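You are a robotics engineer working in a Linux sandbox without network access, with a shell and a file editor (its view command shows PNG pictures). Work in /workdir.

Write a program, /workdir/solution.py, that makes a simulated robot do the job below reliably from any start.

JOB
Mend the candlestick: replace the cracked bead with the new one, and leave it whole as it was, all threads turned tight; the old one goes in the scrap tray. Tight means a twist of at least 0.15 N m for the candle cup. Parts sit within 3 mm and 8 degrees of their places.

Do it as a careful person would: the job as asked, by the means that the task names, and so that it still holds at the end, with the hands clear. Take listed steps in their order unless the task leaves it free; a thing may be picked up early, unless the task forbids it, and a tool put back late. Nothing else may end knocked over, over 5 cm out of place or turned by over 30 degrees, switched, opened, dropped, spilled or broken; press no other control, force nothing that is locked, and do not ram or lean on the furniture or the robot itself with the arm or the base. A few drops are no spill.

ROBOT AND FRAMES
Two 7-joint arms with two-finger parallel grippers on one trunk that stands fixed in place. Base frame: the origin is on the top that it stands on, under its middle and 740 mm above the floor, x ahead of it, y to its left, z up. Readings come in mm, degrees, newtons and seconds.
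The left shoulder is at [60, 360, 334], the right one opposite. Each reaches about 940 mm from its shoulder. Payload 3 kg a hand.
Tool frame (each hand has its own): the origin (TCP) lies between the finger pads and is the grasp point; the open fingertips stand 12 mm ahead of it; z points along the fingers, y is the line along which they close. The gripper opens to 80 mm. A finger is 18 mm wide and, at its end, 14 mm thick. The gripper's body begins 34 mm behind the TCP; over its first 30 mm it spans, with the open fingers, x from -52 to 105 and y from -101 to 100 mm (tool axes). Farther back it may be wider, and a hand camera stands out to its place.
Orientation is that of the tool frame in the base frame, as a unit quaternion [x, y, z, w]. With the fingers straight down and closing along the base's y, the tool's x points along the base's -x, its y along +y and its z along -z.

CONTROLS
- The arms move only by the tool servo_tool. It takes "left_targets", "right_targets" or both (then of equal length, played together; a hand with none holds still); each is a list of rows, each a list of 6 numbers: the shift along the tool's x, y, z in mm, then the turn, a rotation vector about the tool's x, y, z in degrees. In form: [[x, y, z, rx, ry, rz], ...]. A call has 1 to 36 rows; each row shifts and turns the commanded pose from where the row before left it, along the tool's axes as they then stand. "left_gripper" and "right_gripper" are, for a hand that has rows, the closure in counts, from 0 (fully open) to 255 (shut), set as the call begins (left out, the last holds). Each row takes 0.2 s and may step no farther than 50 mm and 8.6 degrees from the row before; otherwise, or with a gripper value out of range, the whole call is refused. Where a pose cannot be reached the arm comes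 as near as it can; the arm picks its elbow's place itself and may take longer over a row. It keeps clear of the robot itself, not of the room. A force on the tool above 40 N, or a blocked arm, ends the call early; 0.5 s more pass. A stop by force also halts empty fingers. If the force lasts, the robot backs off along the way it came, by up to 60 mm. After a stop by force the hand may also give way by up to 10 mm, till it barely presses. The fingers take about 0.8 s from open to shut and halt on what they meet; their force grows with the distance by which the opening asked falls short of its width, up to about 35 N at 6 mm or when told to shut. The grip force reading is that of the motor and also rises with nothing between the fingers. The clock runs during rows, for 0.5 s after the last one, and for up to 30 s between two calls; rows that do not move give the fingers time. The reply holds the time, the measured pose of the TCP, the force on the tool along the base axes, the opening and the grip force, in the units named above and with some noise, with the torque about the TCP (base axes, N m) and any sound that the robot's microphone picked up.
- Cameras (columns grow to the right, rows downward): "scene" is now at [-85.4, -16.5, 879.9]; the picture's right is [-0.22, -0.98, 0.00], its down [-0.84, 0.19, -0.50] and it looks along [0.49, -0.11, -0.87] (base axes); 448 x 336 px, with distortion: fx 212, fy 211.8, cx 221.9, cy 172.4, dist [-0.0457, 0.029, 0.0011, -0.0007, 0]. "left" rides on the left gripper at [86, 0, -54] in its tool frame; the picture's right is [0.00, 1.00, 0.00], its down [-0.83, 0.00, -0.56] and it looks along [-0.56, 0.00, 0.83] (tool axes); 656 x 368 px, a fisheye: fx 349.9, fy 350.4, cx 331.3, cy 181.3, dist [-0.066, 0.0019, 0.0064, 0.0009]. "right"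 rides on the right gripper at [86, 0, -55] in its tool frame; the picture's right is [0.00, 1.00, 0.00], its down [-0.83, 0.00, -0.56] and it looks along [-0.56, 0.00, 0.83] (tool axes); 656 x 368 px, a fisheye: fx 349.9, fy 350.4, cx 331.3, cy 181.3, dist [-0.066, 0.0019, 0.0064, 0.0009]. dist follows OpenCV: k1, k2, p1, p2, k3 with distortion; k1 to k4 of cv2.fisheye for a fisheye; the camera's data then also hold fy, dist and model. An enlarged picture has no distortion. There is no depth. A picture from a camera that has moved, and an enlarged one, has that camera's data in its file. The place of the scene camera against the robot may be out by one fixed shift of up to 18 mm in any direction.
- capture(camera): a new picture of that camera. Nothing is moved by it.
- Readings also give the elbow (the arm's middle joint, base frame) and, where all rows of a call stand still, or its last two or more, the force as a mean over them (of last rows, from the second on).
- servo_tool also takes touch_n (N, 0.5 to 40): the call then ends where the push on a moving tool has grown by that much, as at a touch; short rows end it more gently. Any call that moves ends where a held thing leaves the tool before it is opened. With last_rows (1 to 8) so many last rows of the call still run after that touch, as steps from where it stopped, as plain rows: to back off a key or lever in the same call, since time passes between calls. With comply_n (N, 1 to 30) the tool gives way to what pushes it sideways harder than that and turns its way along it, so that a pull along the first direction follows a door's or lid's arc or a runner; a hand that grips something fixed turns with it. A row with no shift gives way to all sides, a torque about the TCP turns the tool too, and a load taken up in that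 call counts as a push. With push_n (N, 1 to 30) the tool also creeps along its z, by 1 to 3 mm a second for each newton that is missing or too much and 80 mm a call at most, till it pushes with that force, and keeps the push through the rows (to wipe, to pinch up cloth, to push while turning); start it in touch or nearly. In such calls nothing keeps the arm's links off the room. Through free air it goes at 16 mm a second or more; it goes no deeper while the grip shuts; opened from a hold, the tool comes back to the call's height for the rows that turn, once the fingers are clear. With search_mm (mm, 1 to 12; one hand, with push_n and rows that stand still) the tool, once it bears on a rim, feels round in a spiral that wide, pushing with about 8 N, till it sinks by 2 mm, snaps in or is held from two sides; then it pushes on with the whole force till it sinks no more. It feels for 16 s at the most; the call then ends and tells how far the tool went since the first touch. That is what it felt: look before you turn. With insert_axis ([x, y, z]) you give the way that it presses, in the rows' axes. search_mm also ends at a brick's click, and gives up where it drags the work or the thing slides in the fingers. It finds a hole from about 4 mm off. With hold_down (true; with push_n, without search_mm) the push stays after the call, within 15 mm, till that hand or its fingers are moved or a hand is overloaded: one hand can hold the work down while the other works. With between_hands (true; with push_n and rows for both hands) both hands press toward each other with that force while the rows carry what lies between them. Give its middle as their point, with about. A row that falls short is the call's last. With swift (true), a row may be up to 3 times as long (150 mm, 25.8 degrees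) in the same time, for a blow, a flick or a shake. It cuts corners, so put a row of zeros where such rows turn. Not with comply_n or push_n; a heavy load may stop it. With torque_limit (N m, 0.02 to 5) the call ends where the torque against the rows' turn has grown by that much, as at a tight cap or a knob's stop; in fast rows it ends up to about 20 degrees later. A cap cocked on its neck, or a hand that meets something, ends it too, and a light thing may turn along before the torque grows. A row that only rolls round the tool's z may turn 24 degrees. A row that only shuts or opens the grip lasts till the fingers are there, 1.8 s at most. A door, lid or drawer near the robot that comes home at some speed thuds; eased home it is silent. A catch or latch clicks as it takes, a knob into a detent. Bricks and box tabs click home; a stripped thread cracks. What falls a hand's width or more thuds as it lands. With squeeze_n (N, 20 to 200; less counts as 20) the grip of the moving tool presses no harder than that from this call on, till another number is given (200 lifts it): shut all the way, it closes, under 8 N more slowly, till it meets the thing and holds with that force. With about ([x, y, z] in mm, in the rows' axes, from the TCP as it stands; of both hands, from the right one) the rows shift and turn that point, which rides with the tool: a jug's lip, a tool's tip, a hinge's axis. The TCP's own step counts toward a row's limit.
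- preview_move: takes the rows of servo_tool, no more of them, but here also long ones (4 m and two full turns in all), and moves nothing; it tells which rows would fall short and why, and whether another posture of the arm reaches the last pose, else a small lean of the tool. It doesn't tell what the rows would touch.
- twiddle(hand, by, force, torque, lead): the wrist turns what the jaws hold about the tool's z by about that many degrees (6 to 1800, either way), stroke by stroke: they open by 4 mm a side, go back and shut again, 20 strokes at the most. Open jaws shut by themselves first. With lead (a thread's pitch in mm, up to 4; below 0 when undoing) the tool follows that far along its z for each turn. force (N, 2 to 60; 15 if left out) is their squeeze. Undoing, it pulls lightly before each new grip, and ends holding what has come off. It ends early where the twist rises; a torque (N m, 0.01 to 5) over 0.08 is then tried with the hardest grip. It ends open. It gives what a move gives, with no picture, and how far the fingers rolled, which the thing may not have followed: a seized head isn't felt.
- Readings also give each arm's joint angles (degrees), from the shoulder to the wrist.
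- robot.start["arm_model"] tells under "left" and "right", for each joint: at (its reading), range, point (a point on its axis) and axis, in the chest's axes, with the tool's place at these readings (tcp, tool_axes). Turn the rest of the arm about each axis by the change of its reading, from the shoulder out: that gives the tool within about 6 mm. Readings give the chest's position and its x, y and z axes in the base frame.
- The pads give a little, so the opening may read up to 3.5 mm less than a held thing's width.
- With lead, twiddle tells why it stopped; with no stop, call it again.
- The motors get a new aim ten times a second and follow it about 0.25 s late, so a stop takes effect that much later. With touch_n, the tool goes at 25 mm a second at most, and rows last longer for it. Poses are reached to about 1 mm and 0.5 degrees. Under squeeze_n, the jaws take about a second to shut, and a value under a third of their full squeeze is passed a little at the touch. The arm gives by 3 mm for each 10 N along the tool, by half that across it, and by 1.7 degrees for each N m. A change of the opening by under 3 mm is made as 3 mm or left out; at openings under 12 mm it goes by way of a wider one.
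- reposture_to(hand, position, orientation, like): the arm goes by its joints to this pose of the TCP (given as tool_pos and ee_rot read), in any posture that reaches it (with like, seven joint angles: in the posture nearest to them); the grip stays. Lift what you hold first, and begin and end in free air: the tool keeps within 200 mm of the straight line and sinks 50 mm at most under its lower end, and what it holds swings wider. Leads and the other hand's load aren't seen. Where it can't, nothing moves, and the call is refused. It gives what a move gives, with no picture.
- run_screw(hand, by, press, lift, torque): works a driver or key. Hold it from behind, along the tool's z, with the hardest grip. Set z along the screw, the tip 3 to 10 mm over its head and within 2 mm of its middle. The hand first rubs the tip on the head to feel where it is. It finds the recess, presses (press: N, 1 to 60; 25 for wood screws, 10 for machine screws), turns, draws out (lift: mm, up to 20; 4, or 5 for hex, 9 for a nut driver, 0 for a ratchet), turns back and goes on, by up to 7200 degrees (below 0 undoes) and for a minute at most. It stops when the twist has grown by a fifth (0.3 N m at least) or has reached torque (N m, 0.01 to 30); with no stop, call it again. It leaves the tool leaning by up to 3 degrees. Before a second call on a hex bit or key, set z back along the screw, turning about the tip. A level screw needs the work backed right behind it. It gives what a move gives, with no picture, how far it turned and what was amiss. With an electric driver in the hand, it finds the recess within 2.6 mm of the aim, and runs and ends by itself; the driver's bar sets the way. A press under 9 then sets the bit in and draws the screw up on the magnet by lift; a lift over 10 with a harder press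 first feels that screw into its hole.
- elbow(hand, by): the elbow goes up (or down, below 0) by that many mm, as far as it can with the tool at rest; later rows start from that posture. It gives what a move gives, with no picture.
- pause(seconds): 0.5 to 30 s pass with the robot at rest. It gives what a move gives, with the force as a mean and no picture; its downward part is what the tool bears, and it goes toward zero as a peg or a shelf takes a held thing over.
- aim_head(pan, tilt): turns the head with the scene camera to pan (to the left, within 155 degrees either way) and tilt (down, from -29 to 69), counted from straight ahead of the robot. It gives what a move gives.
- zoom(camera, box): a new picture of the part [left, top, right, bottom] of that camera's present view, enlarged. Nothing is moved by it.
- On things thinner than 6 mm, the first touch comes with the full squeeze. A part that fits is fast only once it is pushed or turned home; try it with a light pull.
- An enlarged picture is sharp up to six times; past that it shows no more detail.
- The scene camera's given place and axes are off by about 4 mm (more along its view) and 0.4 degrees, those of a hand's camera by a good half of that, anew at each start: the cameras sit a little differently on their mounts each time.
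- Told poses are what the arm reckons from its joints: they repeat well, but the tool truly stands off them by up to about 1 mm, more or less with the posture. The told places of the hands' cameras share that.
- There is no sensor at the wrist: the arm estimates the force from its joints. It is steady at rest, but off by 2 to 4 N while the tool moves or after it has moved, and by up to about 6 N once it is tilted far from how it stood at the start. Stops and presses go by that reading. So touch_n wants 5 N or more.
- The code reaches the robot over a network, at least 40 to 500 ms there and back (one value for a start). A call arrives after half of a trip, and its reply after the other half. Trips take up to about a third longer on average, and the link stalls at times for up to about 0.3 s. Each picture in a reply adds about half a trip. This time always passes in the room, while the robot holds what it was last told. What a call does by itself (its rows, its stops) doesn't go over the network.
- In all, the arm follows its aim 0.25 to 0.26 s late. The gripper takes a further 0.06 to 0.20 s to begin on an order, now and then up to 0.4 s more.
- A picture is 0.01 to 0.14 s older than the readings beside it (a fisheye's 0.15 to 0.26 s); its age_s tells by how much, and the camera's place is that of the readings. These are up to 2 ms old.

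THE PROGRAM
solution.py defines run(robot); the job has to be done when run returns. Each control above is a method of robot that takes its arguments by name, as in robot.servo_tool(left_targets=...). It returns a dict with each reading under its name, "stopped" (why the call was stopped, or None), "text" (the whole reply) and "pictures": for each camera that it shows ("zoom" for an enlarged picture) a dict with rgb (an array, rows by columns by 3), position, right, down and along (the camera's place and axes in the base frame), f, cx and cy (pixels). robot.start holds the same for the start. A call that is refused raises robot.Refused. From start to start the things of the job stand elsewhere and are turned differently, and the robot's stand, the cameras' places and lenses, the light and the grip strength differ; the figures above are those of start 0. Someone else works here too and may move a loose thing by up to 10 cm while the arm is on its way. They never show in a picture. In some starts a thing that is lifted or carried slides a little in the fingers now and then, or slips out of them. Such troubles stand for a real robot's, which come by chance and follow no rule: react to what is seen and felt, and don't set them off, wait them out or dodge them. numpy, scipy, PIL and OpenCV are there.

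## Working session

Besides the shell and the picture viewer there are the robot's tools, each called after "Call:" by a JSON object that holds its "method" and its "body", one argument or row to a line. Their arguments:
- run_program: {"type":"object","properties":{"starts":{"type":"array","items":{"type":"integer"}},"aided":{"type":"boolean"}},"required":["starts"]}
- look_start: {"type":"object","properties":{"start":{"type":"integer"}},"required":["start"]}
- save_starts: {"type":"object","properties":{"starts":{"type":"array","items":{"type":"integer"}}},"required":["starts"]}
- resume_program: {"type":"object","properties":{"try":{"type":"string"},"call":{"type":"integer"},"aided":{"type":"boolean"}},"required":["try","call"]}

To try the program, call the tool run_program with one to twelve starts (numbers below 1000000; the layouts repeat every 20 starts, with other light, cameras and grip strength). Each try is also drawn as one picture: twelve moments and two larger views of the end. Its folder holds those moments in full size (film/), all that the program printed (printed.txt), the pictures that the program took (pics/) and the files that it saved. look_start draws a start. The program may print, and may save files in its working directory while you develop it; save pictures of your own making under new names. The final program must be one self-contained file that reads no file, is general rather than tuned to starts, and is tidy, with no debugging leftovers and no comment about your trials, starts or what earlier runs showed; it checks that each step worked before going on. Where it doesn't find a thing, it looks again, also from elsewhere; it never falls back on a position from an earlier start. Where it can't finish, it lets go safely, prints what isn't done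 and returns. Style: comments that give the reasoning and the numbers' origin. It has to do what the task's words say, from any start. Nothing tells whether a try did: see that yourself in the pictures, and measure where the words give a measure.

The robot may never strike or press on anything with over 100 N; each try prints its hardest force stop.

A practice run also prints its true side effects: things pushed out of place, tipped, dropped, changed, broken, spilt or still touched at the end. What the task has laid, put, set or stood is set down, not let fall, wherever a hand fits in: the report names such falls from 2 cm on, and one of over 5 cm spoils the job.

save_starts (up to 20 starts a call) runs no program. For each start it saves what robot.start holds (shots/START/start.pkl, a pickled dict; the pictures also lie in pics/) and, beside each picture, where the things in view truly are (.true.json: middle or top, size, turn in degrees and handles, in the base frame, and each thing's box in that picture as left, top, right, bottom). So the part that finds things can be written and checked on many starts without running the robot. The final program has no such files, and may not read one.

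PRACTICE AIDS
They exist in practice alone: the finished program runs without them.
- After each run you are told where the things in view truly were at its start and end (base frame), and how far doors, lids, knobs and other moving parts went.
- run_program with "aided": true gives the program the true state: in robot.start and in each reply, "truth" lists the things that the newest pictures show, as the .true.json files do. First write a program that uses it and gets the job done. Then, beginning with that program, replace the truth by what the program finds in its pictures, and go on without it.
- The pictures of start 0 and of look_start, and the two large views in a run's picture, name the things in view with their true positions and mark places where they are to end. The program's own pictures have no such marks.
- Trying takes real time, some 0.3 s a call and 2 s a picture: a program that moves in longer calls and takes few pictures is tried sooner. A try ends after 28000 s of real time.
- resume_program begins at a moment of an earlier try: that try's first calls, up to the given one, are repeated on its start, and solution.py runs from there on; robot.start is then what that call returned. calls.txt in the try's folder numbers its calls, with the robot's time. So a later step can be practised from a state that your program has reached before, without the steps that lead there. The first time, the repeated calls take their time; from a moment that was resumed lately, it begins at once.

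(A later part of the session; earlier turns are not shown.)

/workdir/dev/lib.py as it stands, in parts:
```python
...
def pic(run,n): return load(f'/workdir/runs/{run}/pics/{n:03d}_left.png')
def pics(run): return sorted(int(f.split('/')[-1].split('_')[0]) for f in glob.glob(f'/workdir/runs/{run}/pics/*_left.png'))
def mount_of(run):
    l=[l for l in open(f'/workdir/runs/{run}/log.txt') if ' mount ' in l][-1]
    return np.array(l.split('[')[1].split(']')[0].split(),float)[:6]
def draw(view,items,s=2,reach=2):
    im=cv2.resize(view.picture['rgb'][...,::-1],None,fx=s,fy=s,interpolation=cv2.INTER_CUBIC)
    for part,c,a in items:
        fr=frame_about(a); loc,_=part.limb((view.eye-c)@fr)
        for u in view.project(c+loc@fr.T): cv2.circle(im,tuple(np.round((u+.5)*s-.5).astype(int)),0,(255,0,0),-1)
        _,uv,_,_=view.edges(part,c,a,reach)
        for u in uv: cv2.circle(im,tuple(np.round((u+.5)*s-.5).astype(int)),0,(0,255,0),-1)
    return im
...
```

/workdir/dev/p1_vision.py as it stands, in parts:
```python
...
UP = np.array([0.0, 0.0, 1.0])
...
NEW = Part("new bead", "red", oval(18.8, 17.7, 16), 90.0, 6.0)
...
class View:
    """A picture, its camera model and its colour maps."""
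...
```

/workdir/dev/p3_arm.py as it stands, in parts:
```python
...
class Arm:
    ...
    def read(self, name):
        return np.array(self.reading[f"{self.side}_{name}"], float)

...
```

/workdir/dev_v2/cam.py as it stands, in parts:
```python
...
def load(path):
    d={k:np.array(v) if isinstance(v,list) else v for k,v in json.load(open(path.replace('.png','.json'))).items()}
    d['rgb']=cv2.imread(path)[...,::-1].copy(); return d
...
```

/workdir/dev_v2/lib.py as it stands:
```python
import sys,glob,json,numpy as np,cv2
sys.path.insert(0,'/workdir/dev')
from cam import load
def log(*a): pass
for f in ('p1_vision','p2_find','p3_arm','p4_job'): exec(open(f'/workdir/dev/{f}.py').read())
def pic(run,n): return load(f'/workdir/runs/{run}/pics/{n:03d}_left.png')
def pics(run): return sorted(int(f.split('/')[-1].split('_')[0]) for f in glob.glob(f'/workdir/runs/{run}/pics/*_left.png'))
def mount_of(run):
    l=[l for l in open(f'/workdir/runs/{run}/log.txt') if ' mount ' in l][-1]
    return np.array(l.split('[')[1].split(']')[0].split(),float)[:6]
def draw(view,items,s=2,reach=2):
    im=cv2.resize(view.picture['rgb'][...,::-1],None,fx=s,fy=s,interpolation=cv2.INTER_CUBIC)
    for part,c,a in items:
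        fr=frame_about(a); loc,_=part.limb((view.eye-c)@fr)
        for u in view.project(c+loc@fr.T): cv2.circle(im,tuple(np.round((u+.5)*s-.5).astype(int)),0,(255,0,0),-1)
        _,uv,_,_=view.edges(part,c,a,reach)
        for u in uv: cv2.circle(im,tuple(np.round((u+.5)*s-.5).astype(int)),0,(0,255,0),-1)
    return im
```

View /workdir/pics/wall.png

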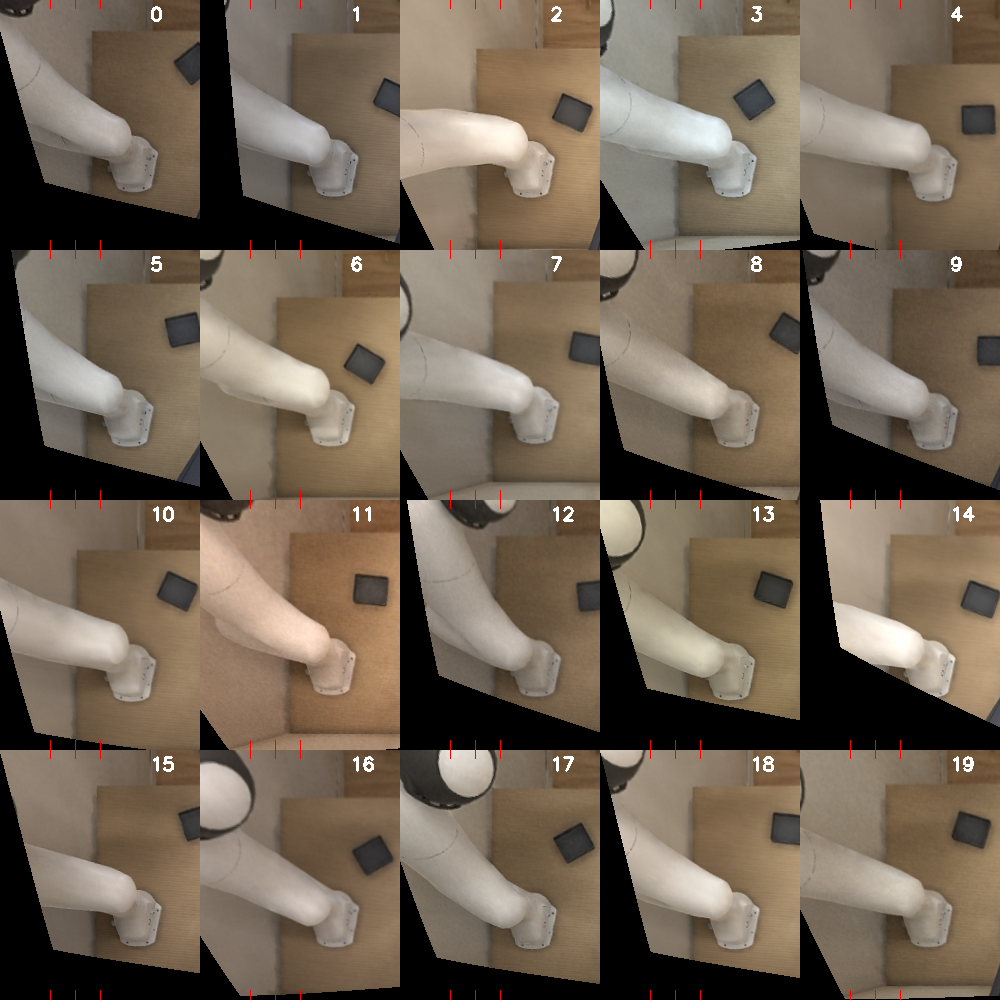

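```bash
cd /workdir/runs; for s in 4 5 6 7 8 9 10 11 12 17; do echo "=== $s"; grep " pick \|SETBACK\|!!\| thread \| felt \|search:" 016_start$s/log.txt | sed 's/||.*//' | cut -c1-200; done
```

```text
=== 4
195 245.1 pick new bead [256.47 -347.53 19.23] [0.00 0.00 1.00] 0.96 
197 249.2 pick new bead [256.45 -347.54 19.33] [0.00 0.00 1.00] 0.45 
208 265.8 thread [0.88 0.39 101.13] 101.73 None 
219 273.3 pick yellow bead [169.08 -99.27 12.04] [0.00 0.00 1.00] 0.00 
219 273.3 SETBACK Setback('the yellow bead is not where it lay') 
231 287.2 pick yellow bead [205.88 -144.62 11.88] [0.00 0.00 1.00] 1.00 
233 291.3 pick yellow bead [205.92 -144.65 11.97] [0.00 0.00 1.00] 0.77 
244 306.1 thread [-0.26 -1.18 116.96] 118.00 stopped in row 17 (left hand): the force on the tool changed by as muc 
255 313.6 pick cup [260.43 -159.99 19.13] [0.00 0.00 1.00] 1.00 
257 317.6 pick cup [260.52 -159.83 19.21] [0.00 0.00 1.00] 0.94 
270 331.0 thread [-0.17 0.17 154.87] 155.30 stopped in row 4 (left hand): the force on the tool changed by as much 
401 489.4 !! elbow [left hand out of reach, approached as far as the arm can: row 1] [40.30 -29.80 16.90 157.00 -5.70 83.00 -22.90] 
=== 5
188 222.1 pick new bead [322.86 -327.90 19.12] [0.00 0.00 1.00] 0.98 
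190 226.0 pick new bead [322.81 -327.86 19.48] [0.00 0.00 1.00] 0.50 
202 241.9 thread [-0.11 0.15 101.32] 101.92 None 
213 249.6 pick yellow bead [308.37 21.54 11.89] [0.00 0.00 1.00] 1.00 
215 253.6 pick yellow bead [308.40 21.59 12.18] [0.00 0.00 1.00] 0.55 
229 269.7 thread [0.53 -0.94 117.92] 118.00 stopped in row 16 (left hand): the force on the tool changed by as muc 
240 276.6 pick cup [360.10 -70.46 20.71] [0.00 0.00 1.00] 0.98 
242 280.3 pick cup [360.42 -71.03 19.39] [0.00 0.00 1.00] 0.99 
257 297.5 thread [0.57 0.81 155.31] 155.30 stopped in row 5 (left hand): the force on the tool changed by as much 
=== 6
153 191.1 !! servo_tool [stopped in row 4 (left hand): the held thing left the tool; the commanded pose is now the measured one] [40.10 14.40 14.70 138.70 54.00 59.10 32.30] 
153 191.1 SETBACK Setback('the cracked bead slipped from the fingers') 
192 238.7 pick new bead [236.85 -235.61 19.25] [0.00 0.00 1.00] 0.99 
194 242.7 pick new bead [236.87 -235.74 19.65] [0.00 0.00 1.00] 0.65 
208 260.6 thread [-0.08 -0.55 104.19] 103.29 None 
219 267.5 pick yellow bead [329.66 -109.71 11.76] [0.00 0.00 1.00] 1.00 
221 271.5 pick yellow bead [329.57 -109.76 12.10] [0.00 0.00 1.00] 0.72 
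235 288.2 thread [-0.01 -0.24 118.15] 118.00 stopped in row 16 (left hand): the force on the tool changed by as muc 
246 294.9 pick cup [268.64 69.90 18.90] [0.00 0.00 1.00] 1.00 
248 298.7 pick cup [268.55 69.79 19.28] [0.00 0.00 1.00] 1.00 
254 305.5 !! servo_tool [stopped in row 5 (left hand): the held thing left the tool; the commanded pose is now the measured one] [38.80 -13.50 17.40 163.90 8.60 29.20 68.50] 
254 305.5 SETBACK Setback('the cup slipped from the fingers') 
275 330.8 pick cup [272.37 122.95 18.68] [0.12 0.94 -0.32] 0.70 
277 334.9 pick cup [272.32 122.56 19.17] [0.13 0.93 -0.34] 0.95 
303 369.4 pick cup [261.34 67.29 18.74] [-0.56 0.61 0.56] 0.99 
305 373.5 pick cup [261.34 67.27 19.55] [-0.59 0.63 0.51] 1.00 
325 397.4 pick cup [266.65 73.64 19.16] [0.00 0.00 1.00] 0.96 
327 401.2 pick cup [266.80 73.62 19.09] [0.00 0.00 1.00] 0.93 
342 417.4 thread [0.30 0.24 155.04] 155.30 stopped in row 5 (left hand): the force on the tool changed by as much 
458 555.6 !! elbow [left hand out of reach, approached as far as the arm can: row 1] [25.40 -34.30 18.40 159.60 1.30 86.40 -15.80] 
=== 7
183 313.6 pick new bead [373.34 -309.36 19.71] [0.00 0.00 1.00] 0.97 
185 318.7 pick new bead [373.52 -309.37 19.51] [0.00 0.00 1.00] 0.41 
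198 343.4 thread [-0.04 0.27 98.74] 99.52 None 
209 356.3 pick yellow bead [360.31 9.20 11.45] [0.00 0.00 1.00] 1.00 
211 361.4 pick yellow bead [360.27 9.25 11.78] [0.00 0.00 1.00] 0.74 
225 386.0 thread [0.41 -0.70 117.30] 118.00 stopped in row 16 (left hand): the force on the tool changed by as muc 
236 398.1 pick cup [229.09 29.00 19.30] [0.00 0.00 1.00] 1.00 
238 403.1 pick cup [229.31 29.17 19.42] [0.00 0.00 1.00] 0.98 
250 422.9 thread [0.11 -0.35 154.93] 155.30 stopped in row 6 (left hand): the force on the tool changed by as much 
=== 8
188 300.3 pick new bead [352.20 -317.14 20.19] [0.00 0.00 1.00] 0.76 
190 305.1 pick new bead [352.37 -317.33 19.95] [0.00 0.00 1.00] 0.26 
190 305.1 SETBACK Setback('the new bead is not where it lay') 
202 321.9 pick new bead [352.20 -317.17 18.99] [0.00 0.00 1.00] 0.99 
204 326.7 pick new bead [352.20 -316.85 19.65] [0.00 0.00 1.00] 0.44 
218 350.4 thread [0.39 -0.65 101.10] 101.29 None 
229 362.2 pick yellow bead [319.19 -20.01 12.00] [0.00 0.00 1.00] 1.00 
231 367.0 pick yellow bead [319.29 -20.22 11.78] [0.00 0.00 1.00] 0.64 
242 385.2 thread [0.03 -0.40 117.43] 118.00 stopped in row 16 (left hand): the force on the tool changed by as muc 
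253 395.6 pick cup [198.21 -0.08 20.17] [0.00 0.00 1.00] 1.00 
255 400.3 pick cup [198.81 -0.44 19.07] [0.00 0.00 1.00] 0.99 
269 422.1 thread [-0.71 0.02 154.95] 155.30 stopped in row 6 (left hand): the force on the tool changed by as much 
280 437.7 !! elbow [left hand out of reach, approached as far as the arm can: row 1] [8.20 14.60 61.90 131.60 -19.30 43.10 -166.40] 
396 615.8 !! elbow [left hand out of reach, approached as far as the arm can: row 1] [23.30 -18.30 13.10 161.30 6.80 36.70 -139.90] 
=== 9
181 212.3 pick new bead [297.15 -360.96 18.76] [0.00 0.00 1.00] 1.00 
183 216.2 pick new bead [296.72 -360.90 19.43] [0.00 0.00 1.00] 0.46 
197 231.5 thread [0.13 -1.08 153.03] 100.04 stopped in row 4 (left hand): the force on the tool changed by as much 
198 236.0 search:  
199 236.8 felt [0.73 -0.78 101.53] 
210 243.1 pick yellow bead [200.28 -50.15 12.32] [0.00 0.00 1.00] 1.00 
212 247.0 pick yellow bead [200.29 -50.34 12.35] [0.00 0.00 1.00] 0.78 
226 262.6 thread [0.07 -0.62 117.60] 118.00 stopped in row 16 (left hand): the force on the tool changed by as muc 
237 268.4 pick cup [340.33 -191.29 19.40] [0.00 0.00 1.00] 1.00 
239 272.1 pick cup [340.32 -191.30 19.46] [0.00 0.00 1.00] 0.99 
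254 286.0 thread [-0.49 0.15 154.64] 155.30 stopped in row 6 (left hand): the force on the tool changed by as much 
430 458.9 !! elbow [left hand out of reach, approached as far as the arm can: row 1] [29.50 -22.10 16.20 164.30 10.40 37.40 -157.90] 
=== 10
183 242.1 pick new bead [309.84 -299.27 19.08] [0.00 0.00 1.00] 0.96 
185 246.3 pick new bead [309.79 -299.11 19.58] [0.00 0.00 1.00] 0.56 
199 266.9 thread [-0.28 0.35 100.77] 101.47 None 
210 275.3 pick yellow bead [319.00 49.88 12.24] [0.00 0.00 1.00] 1.00 
212 279.4 pick yellow bead [319.03 49.70 12.27] [0.00 0.00 1.00] 0.71 
224 295.9 thread [0.69 -0.58 119.02] 118.00 stopped in row 16 (left hand): the force on the tool changed by as muc 
235 303.9 pick cup [260.78 -120.31 19.26] [0.00 0.00 1.00] 1.00 
237 308.2 pick cup [260.67 -120.48 19.17] [0.00 0.00 1.00] 0.89 
250 323.2 thread [-0.05 -0.14 155.21] 155.30 stopped in row 4 (left hand): the force on the tool changed by as much 
=== 11
187 281.3 pick new bead [312.06 -282.79 19.53] [0.00 0.00 1.00] 1.00 
189 286.0 pick new bead [312.11 -282.87 19.45] [0.00 0.00 1.00] 0.43 
202 307.3 thread [-0.26 -0.64 101.48] 101.27 None 
213 317.1 pick yellow bead [250.58 -139.46 11.97] [0.00 0.00 1.00] 1.00 
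215 321.7 pick yellow bead [250.69 -139.49 12.00] [0.00 0.00 1.00] 0.72 
229 342.9 thread [0.53 -0.82 118.32] 118.00 stopped in row 16 (left hand): the force on the tool changed by as muc 
240 353.0 pick cup [319.95 9.54 19.23] [0.00 0.00 1.00] 1.00 
242 357.5 pick cup [319.92 9.40 19.36] [0.00 0.00 1.00] 1.00 
254 373.7 thread [0.64 -0.28 155.30] 155.30 stopped in row 6 (left hand): the force on the tool changed by as much 
=== 12
19 25.2 !! elbow [left hand out of reach, approached as far as the arm can: row 1] [33.10 19.40 41.50 120.40 -17.60 46.60 -168.00] 
192 300.2 pick new bead [288.79 -355.14 19.29] [0.00 0.00 1.00] 1.00 
194 305.0 pick new bead [288.72 -355.14 19.47] [0.00 0.00 1.00] 0.44 
208 328.1 thread [0.46 0.32 103.43] 102.53 None 
219 338.1 pick yellow bead [219.54 -50.61 11.75] [0.00 0.00 1.00] 1.00 
221 342.9 pick yellow bead [219.72 -50.71 11.59] [0.00 0.00 1.00] 0.71 
233 361.8 thread [1.13 -0.89 117.89] 118.00 stopped in row 17 (left hand): the force on the tool changed by as muc 
244 372.0 pick cup [339.81 -121.05 19.16] [0.00 0.00 1.00] 1.00 
246 376.6 pick cup [339.96 -120.94 18.76] [0.00 0.00 1.00] 0.91 
261 398.0 thread [-0.40 0.29 155.34] 155.30 stopped in row 6 (left hand): the force on the tool changed by as much 
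=== 17
22 25.5 !! elbow [left hand out of reach, approached as far as the arm can: row 1] [45.70 21.60 30.20 114.40 -14.10 47.50 -170.70] 
177 261.7 !! servo_tool [stopped in row 17 (left hand): the arm was blocked (forearm on something outside); the commanded pose is now the measured one] [42.30 -29.30 -11.30 170.30 -7.20 39.20 79.90] 
177 261.7 SETBACK Setback('stopped in row 17 (left hand): the arm was blocked (forearm on something outside); the commanded pose is now the measured one') 
199 296.1 pick new bead [391.20 -300.41 19.26] [0.00 0.00 1.00] 0.98 
201 300.8 pick new bead [391.12 -300.34 19.36] [0.00 0.00 1.00] 0.39 
215 323.6 thread [-0.67 0.16 101.26] 100.81 None 
226 333.4 pick yellow bead [339.90 -150.58 11.32] [0.00 0.00 1.00] 1.00 
228 337.9 pick yellow bead [339.88 -150.60 11.62] [0.00 0.00 1.00] 0.85 
242 358.5 thread [0.01 -0.77 117.99] 118.00 stopped in row 16 (left hand): the force on the tool changed by as muc 
253 367.9 pick cup [190.36 -90.26 18.85] [0.00 0.00 1.00] 1.00 
255 372.5 pick cup [190.33 -90.04 19.01] [0.00 0.00 1.00] 0.89 
267 388.4 thread [-0.18 0.50 155.11] 155.30 stopped in row 6 (left hand): the force on the tool changed by as much 
```

```bash
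cd /workdir/runs; for s in 4 5 6 7 8 9 10 11 12 17; do echo "=== $s"; grep " step \| twist \| eased " 016_start$s/log.txt | awk '{ if ($3=="step") {match($0,/F\[[^]]*\]y-?[0-9]+/); f=substr($0,RSTART,RLENGTH); match($0,/C\[[^]]*\]y-?[0-9]+/); c=substr($0,RSTART,RLENGTH); print $1,$3,$4,$5,$6,$9,f,c} else {print substr($0,1,100)} }' | tail -9; grep -c " step " 016_start$s/log.txt; grep " mount " 016_start$s/log.txt | sed 's/.*||//'; tail -1 016_start$s/log.txt | sed 's/.*||//'; done
```

```text
=== 4
389 step -77.68 -0.16 0.01 29.90] F[283,-24,70]y86 C[283,-24,149]y27
390 step -83.60 0.12 0.06 26.30] F[283,-24,70]y86 C[283,-24,149]y21
391 step -89.59 0.05 0.07 27.80] F[283,-24,70]y86 C[283,-24,149]y16
392 step -95.49 -0.08 0.06 28.00] F[283,-24,70]y86 C[283,-24,149]y10
393 step -101.21 0.13 0.09 28.30] F[283,-24,70]y86 C[283,-24,149]y4
394 step -107.23 0.33 0.14 29.10] F[283,-24,70]y86 C[283,-24,149]y-2
395 step -112.98 0.46 0.24 28.70] F[283,-24,70]y86 C[283,-24,149]y-8
396 481.9 eased [-5.90 -0.50 4.90] || F[283,-23,70]y85 C[283,-23,149]y-9 Y[282,-23,118]y48 K[224,179
398 483.6 twist 0.24 True || F[282,-23,70]y85 C[282,-23,149]y-9 Y[282,-23,118]y48 K[224,179,20]y48 N
34
 F[282,-28,70]y87 C[282,-28,149]y87 Y[282,-28,118]y87 K[282,-28,90]y87 N[256,-348,20]y68
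 F[282,-23,70]y85 C[282,-23,149]y-9 Y[282,-23,118]y48 K[224,179,20]y48 N[283,-22,90]y79
=== 5
363 step -35.97 0.18 0.01 31.00] F[226,-88,70]y91 C[226,-88,149]y120
364 step -41.79 0.28 0.04 27.80] F[226,-88,70]y91 C[226,-88,149]y114
365 step -47.77 0.36 0.05 27.70] F[226,-88,70]y91 C[226,-88,149]y108
366 step -53.49 0.46 0.09 26.10] F[226,-88,70]y90 C[226,-88,149]y102
367 step -59.24 0.59 0.14 29.20] F[226,-88,70]y90 C[226,-88,149]y97
368 step -65.15 0.51 0.22 26.30] F[227,-89,70]y89 C[227,-89,149]y91
369 step -71.13 0.43 0.26 25.70] F[226,-89,70]y87 C[226,-89,149]y85
370 426.4 eased [0.80 -1.40 -1.10] || F[226,-89,70]y86 C[226,-88,149]y84 Y[226,-88,118]y5 K[372,139,
372 427.6 twist 0.26 True || F[227,-88,70]y86 C[227,-88,149]y84 Y[226,-88,118]y5 K[372,139,20]y135 N
27
 F[224,-85,70]y90 C[224,-85,149]y90 Y[224,-85,118]y90 K[224,-85,90]y90 N[322,-327,20]y82
 F[227,-88,70]y86 C[227,-88,149]y84 Y[226,-88,118]y5 K[372,139,20]y135 N[226,-88,90]y65
=== 6
446 step -24.31 -0.08 -0.02 29.20] F[206,-53,70]y116 C[206,-53,149]y-86
447 step -30.24 0.10 0.01 28.00] F[206,-53,70]y116 C[206,-53,149]y-92
448 step -35.88 0.09 0.04 27.80] F[206,-53,70]y116 C[206,-53,149]y-98
449 step -41.80 0.18 0.08 26.80] F[206,-53,70]y116 C[206,-53,149]y-104
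450 step -47.52 0.23 0.12 26.60] F[206,-53,70]y116 C[206,-53,149]y-109
451 step -53.44 0.29 0.18 26.60] F[206,-53,70]y115 C[206,-53,149]y-115
452 step -59.42 0.32 0.25 29.20] F[207,-54,70]y113 C[207,-54,149]y-121
453 549.1 eased [3.20 -2.00 2.30] || F[206,-54,70]y113 C[206,-54,149]y-122 Y[206,-54,118]y126 K[231,
455 550.8 twist 0.25 True || F[206,-54,70]y113 C[206,-54,149]y-122 Y[206,-54,118]y126 K[231,225,20]y
25
 F[209,-52,70]y115 C[209,-52,149]y115 Y[209,-52,118]y115 K[209,-52,90]y115 N[237,-235,20]y108
 F[206,-54,70]y113 C[206,-54,149]y-122 Y[206,-54,118]y126 K[231,225,20]y116 N[207,-55,90]y112
=== 7
361 step 12.26 -0.20 0.01 28.00] F[277,-96,70]y131 C[277,-96,149]y113
362 step 6.40 -0.05 -0.01 26.60] F[277,-96,70]y131 C[277,-96,149]y107
363 step 0.46 0.04 0.00 29.10] F[277,-96,70]y131 C[277,-96,149]y101
364 step -5.32 0.18 0.07 31.50] F[277,-96,70]y131 C[277,-96,149]y95
365 step -11.14 0.26 0.14 27.40] F[277,-96,70]y130 C[277,-96,149]y90
366 step -17.17 0.31 0.21 27.40] F[277,-96,70]y130 C[277,-96,149]y84
367 step -22.95 0.46 0.32 26.60] F[276,-96,70]y127 C[276,-96,149]y78
368 619.6 eased [-1.10 -2.30 4.00] || F[276,-96,70]y126 C[276,-96,149]y77 Y[275,-96,118]y113 K[288,1
370 621.4 twist 0.32 True || F[276,-96,70]y126 C[276,-96,149]y77 Y[275,-96,118]y113 K[288,158,20]y13
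19
 F[285,-96,70]y131 C[285,-96,149]y131 Y[285,-96,118]y131 K[285,-96,90]y131 N[374,-309,20]y100
 F[276,-96,70]y126 C[276,-96,149]y77 Y[275,-96,118]y113 K[288,158,20]y130 N[275,-96,90]y92
=== 8
384 step -95.77 0.03 -0.02 28.90] F[241,-129,70]y101 C[241,-129,149]y75
385 step -101.75 0.09 0.00 26.80] F[241,-129,70]y101 C[241,-129,149]y70
386 step -107.73 0.19 0.04 28.50] F[241,-129,70]y101 C[241,-129,149]y64
387 step -113.23 0.19 0.08 27.80] F[241,-129,70]y101 C[241,-129,149]y58
388 step -119.42 0.34 0.12 28.40] F[241,-129,70]y101 C[241,-129,149]y52
389 step -125.29 0.48 0.19 27.90] F[241,-129,70]y101 C[241,-129,149]y46
390 step -131.07 0.60 0.29 27.10] F[240,-129,70]y100 C[240,-129,149]y41
391 607.6 eased [-0.70 -0.90 2.70] || F[240,-128,70]y100 C[240,-128,149]y40 Y[240,-129,118]y98 K[357
393 609.6 twist 0.29 True || F[240,-128,70]y100 C[240,-128,149]y40 Y[240,-129,118]y98 K[357,149,20]y
37
 F[243,-130,70]y102 C[243,-130,149]y102 Y[243,-130,118]y102 K[243,-130,90]y102 N[352,-317,20]y105
 F[240,-128,70]y100 C[240,-128,149]y40 Y[240,-129,118]y98 K[357,149,20]y92 N[240,-129,90]y98
=== 9
418 step -107.92 -0.03 0.07 28.30] F[341,-56,70]y85 C[341,-56,149]y-11
419 step -114.04 0.02 0.06 29.00] F[341,-56,70]y85 C[342,-56,149]y-18
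420 step -119.78 0.13 0.08 26.50] F[342,-56,70]y85 C[342,-56,149]y-23
421 step -125.63 0.18 0.10 27.60] F[342,-56,70]y85 C[342,-56,149]y-29
422 step -131.62 0.31 0.13 28.00] F[342,-56,70]y85 C[342,-56,149]y-35
423 step -137.38 0.33 0.18 27.30] F[342,-56,70]y85 C[342,-56,149]y-40
424 step -143.43 0.40 0.25 27.80] F[342,-56,70]y85 C[342,-56,149]y-46
425 453.6 eased [-0.80 0.80 5.50] || F[342,-55,70]y84 C[342,-55,149]y-47 Y[342,-55,118]y82 K[309,120
427 455.2 twist 0.25 True || F[342,-55,70]y84 C[342,-55,149]y-47 Y[342,-55,118]y82 K[309,120,20]y101
84
 F[334,-56,70]y89 C[334,-56,149]y89 Y[334,-56,118]y89 K[334,-56,90]y89 N[296,-361,20]y105
 F[342,-55,70]y84 C[342,-55,149]y-47 Y[342,-55,118]y82 K[309,120,20]y101 N[342,-55,90]y111
=== 10
386 step 84.18 0.02 0.07 26.40] F[195,-2,70]y72 C[195,-2,149]y30
387 step 78.30 0.13 0.08 31.60] F[195,-2,70]y72 C[195,-2,149]y24
388 step 72.57 0.06 0.07 26.80] F[195,-2,70]y71 C[196,-2,149]y18
389 step 66.61 0.23 0.08 25.20] F[196,-2,70]y71 C[196,-2,149]y12
390 step 61.00 0.40 0.15 28.10] F[196,-2,70]y71 C[196,-2,149]y7
391 step 54.96 0.31 0.19 25.80] F[196,-2,70]y71 C[196,-2,149]y2
392 step 48.88 0.44 0.26 26.50] F[196,-2,70]y70 C[196,-2,149]y-1
393 495.9 eased [2.50 -1.90 1.30] || F[195,-2,70]y69 C[195,-2,149]y-2 Y[195,-1,118]y69 K[340,184,20]
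395 497.7 twist 0.26 True || F[195,-2,70]y69 C[195,-2,149]y-2 Y[195,-1,118]y69 K[340,184,20]y77 N[19
52
 F[193,-4,70]y77 C[193,-4,149]y77 Y[193,-4,118]y77 K[193,-4,90]y77 N[309,-300,20]y98
 F[195,-2,70]y69 C[195,-2,149]y-2 Y[195,-1,118]y69 K[340,184,20]y77 N[195,-1,90]y88
=== 11
356 step -12.02 0.17 0.04 26.60] F[383,-111,70]y77 C[383,-111,149]y37
357 step -17.87 0.08 0.02 29.00] F[383,-111,70]y77 C[383,-111,149]y32
358 step -23.82 0.09 0.00 26.60] F[383,-111,70]y77 C[383,-111,149]y26
359 step -29.34 0.19 0.06 29.00] F[383,-111,70]y77 C[383,-111,149]y20
360 step -35.42 0.33 0.13 26.10] F[383,-111,70]y77 C[383,-111,149]y14
361 step -41.30 0.51 0.19 27.20] F[384,-111,70]y76 C[384,-111,149]y8
362 step -47.13 0.59 0.25 27.70] F[384,-111,70]y75 C[384,-111,149]y3
363 533.2 eased [0.50 4.20 8.40] || F[384,-111,70]y74 C[384,-111,149]y2 Y[385,-112,118]y67 K[324,211
365 535.1 twist 0.25 True || F[384,-111,70]y74 C[384,-111,149]y2 Y[385,-112,118]y67 K[324,211,20]y73
23
 F[384,-109,70]y76 C[384,-109,149]y76 Y[384,-109,118]y76 K[384,-109,90]y76 N[312,-283,20]y93
 F[384,-111,70]y74 C[384,-111,149]y2 Y[385,-112,118]y67 K[324,211,20]y73 N[384,-112,90]y101
=== 12
374 step -83.60 -0.05 0.04 29.60] F[223,-188,70]y53 C[223,-188,149]y7
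375 step -89.65 0.03 0.07 26.70] F[223,-188,70]y53 C[223,-188,149]y1
376 step -95.54 0.13 0.10 28.90] F[223,-188,70]y53 C[223,-188,149]y-4
377 step -101.42 0.16 0.12 27.90] F[223,-188,70]y53 C[223,-188,149]y-10
378 step -107.15 0.23 0.16 27.20] F[223,-188,70]y53 C[223,-188,149]y-16
379 step -113.00 0.28 0.21 29.60] F[223,-188,70]y53 C[223,-188,149]y-21
380 step -118.98 0.40 0.28 26.80] F[223,-188,70]y53 C[223,-188,149]y-27
381 574.1 eased [-0.70 2.00 7.10] || F[223,-188,70]y52 C[223,-188,149]y-28 Y[223,-188,118]y33 K[313,
383 576.1 twist 0.28 True || F[223,-188,70]y52 C[223,-188,149]y-28 Y[223,-188,118]y33 K[313,138,20]y
35
 F[225,-190,70]y54 C[225,-190,149]y54 Y[225,-190,118]y54 K[225,-190,90]y54 N[288,-355,20]y114
 F[223,-188,70]y52 C[223,-188,149]y-28 Y[223,-188,118]y33 K[313,138,20]y86 N[223,-188,90]y110
=== 17
402 step 78.17 0.14 0.10 26.80] F[228,-222,70]y134 C[228,-222,149]y66
403 step 72.08 0.08 0.08 27.60] F[228,-223,70]y134 C[228,-223,149]y60
404 step 66.34 0.15 0.08 25.70] F[228,-223,70]y134 C[228,-223,149]y56
405 step 60.36 0.14 0.08 28.40] F[228,-223,70]y134 C[228,-223,149]y51
406 step 54.76 0.51 0.15 29.50] F[228,-223,70]y133 C[228,-223,149]y45
407 step 48.73 0.31 0.20 24.30] F[228,-224,70]y131 C[228,-224,149]y39
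408 step 42.98 0.26 0.22 27.80] F[228,-224,70]y130 C[228,-224,149]y34
409 581.9 eased [-1.00 0.80 12.10] || F[228,-224,70]y129 C[228,-224,149]y33 Y[228,-225,118]y113 K[33
411 583.7 twist 0.22 True || F[228,-224,70]y129 C[228,-224,149]y33 Y[228,-225,118]y113 K[336,196,20]
53
 F[222,-221,70]y136 C[222,-221,149]y136 Y[222,-221,118]y136 K[222,-221,90]y136 N[391,-300,20]y112
 F[228,-224,70]y129 C[228,-224,149]y33 Y[228,-225,118]y113 K[336,196,20]y136 N[228,-225,90]y89
```

```bash
cd /workdir; cat > dev/t_a.py <<'EOF'
exec(open('/workdir/dev/lib.py').read())
import re
def near_pic(run,t):
    L=[l.split() for l in open(f'/workdir/runs/{run}/calls.txt')]
    best=None
    for n in pics(run):
        j=json.load(open(f'/workdir/runs/{run}/pics/{n:03d}_left.json'))
        print(j.keys()); return
ims=[]
for run,c in (('016_start8',[352.37,-317.33,19.95]),('016_start17',[391.12,-300.34,19.36]),('016_start7',[373.52,-309.37,19.51]),('016_start11',[312.11,-282.87,19.45])):
    c=np.array(c); wood=View(pic(run,pics(run)[1])).wood
    ns=[n for n in pics(run)[1:] if np.linalg.norm(pic(run,n)['position']-c)<125]
    print(run,ns)
    v=View(pic(run,ns[0]),wood,mount_of(run))
    ims.append(draw(v,[(NEW,c,UP)],3,1)[250:1050,550:1450])
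cv2.imwrite('/workdir/pics/a.png',cv2.resize(np.vstack([np.hstack(ims[:2]),np.hstack(ims[2:])]),None,fx=.75,fy=.75,interpolation=cv2.INTER_AREA))
EOF
python3 dev/t_a.py
```

```text
016_start8 [226, 241]
016_start17 [237]
016_start7 [223]
016_start11 [224]
```

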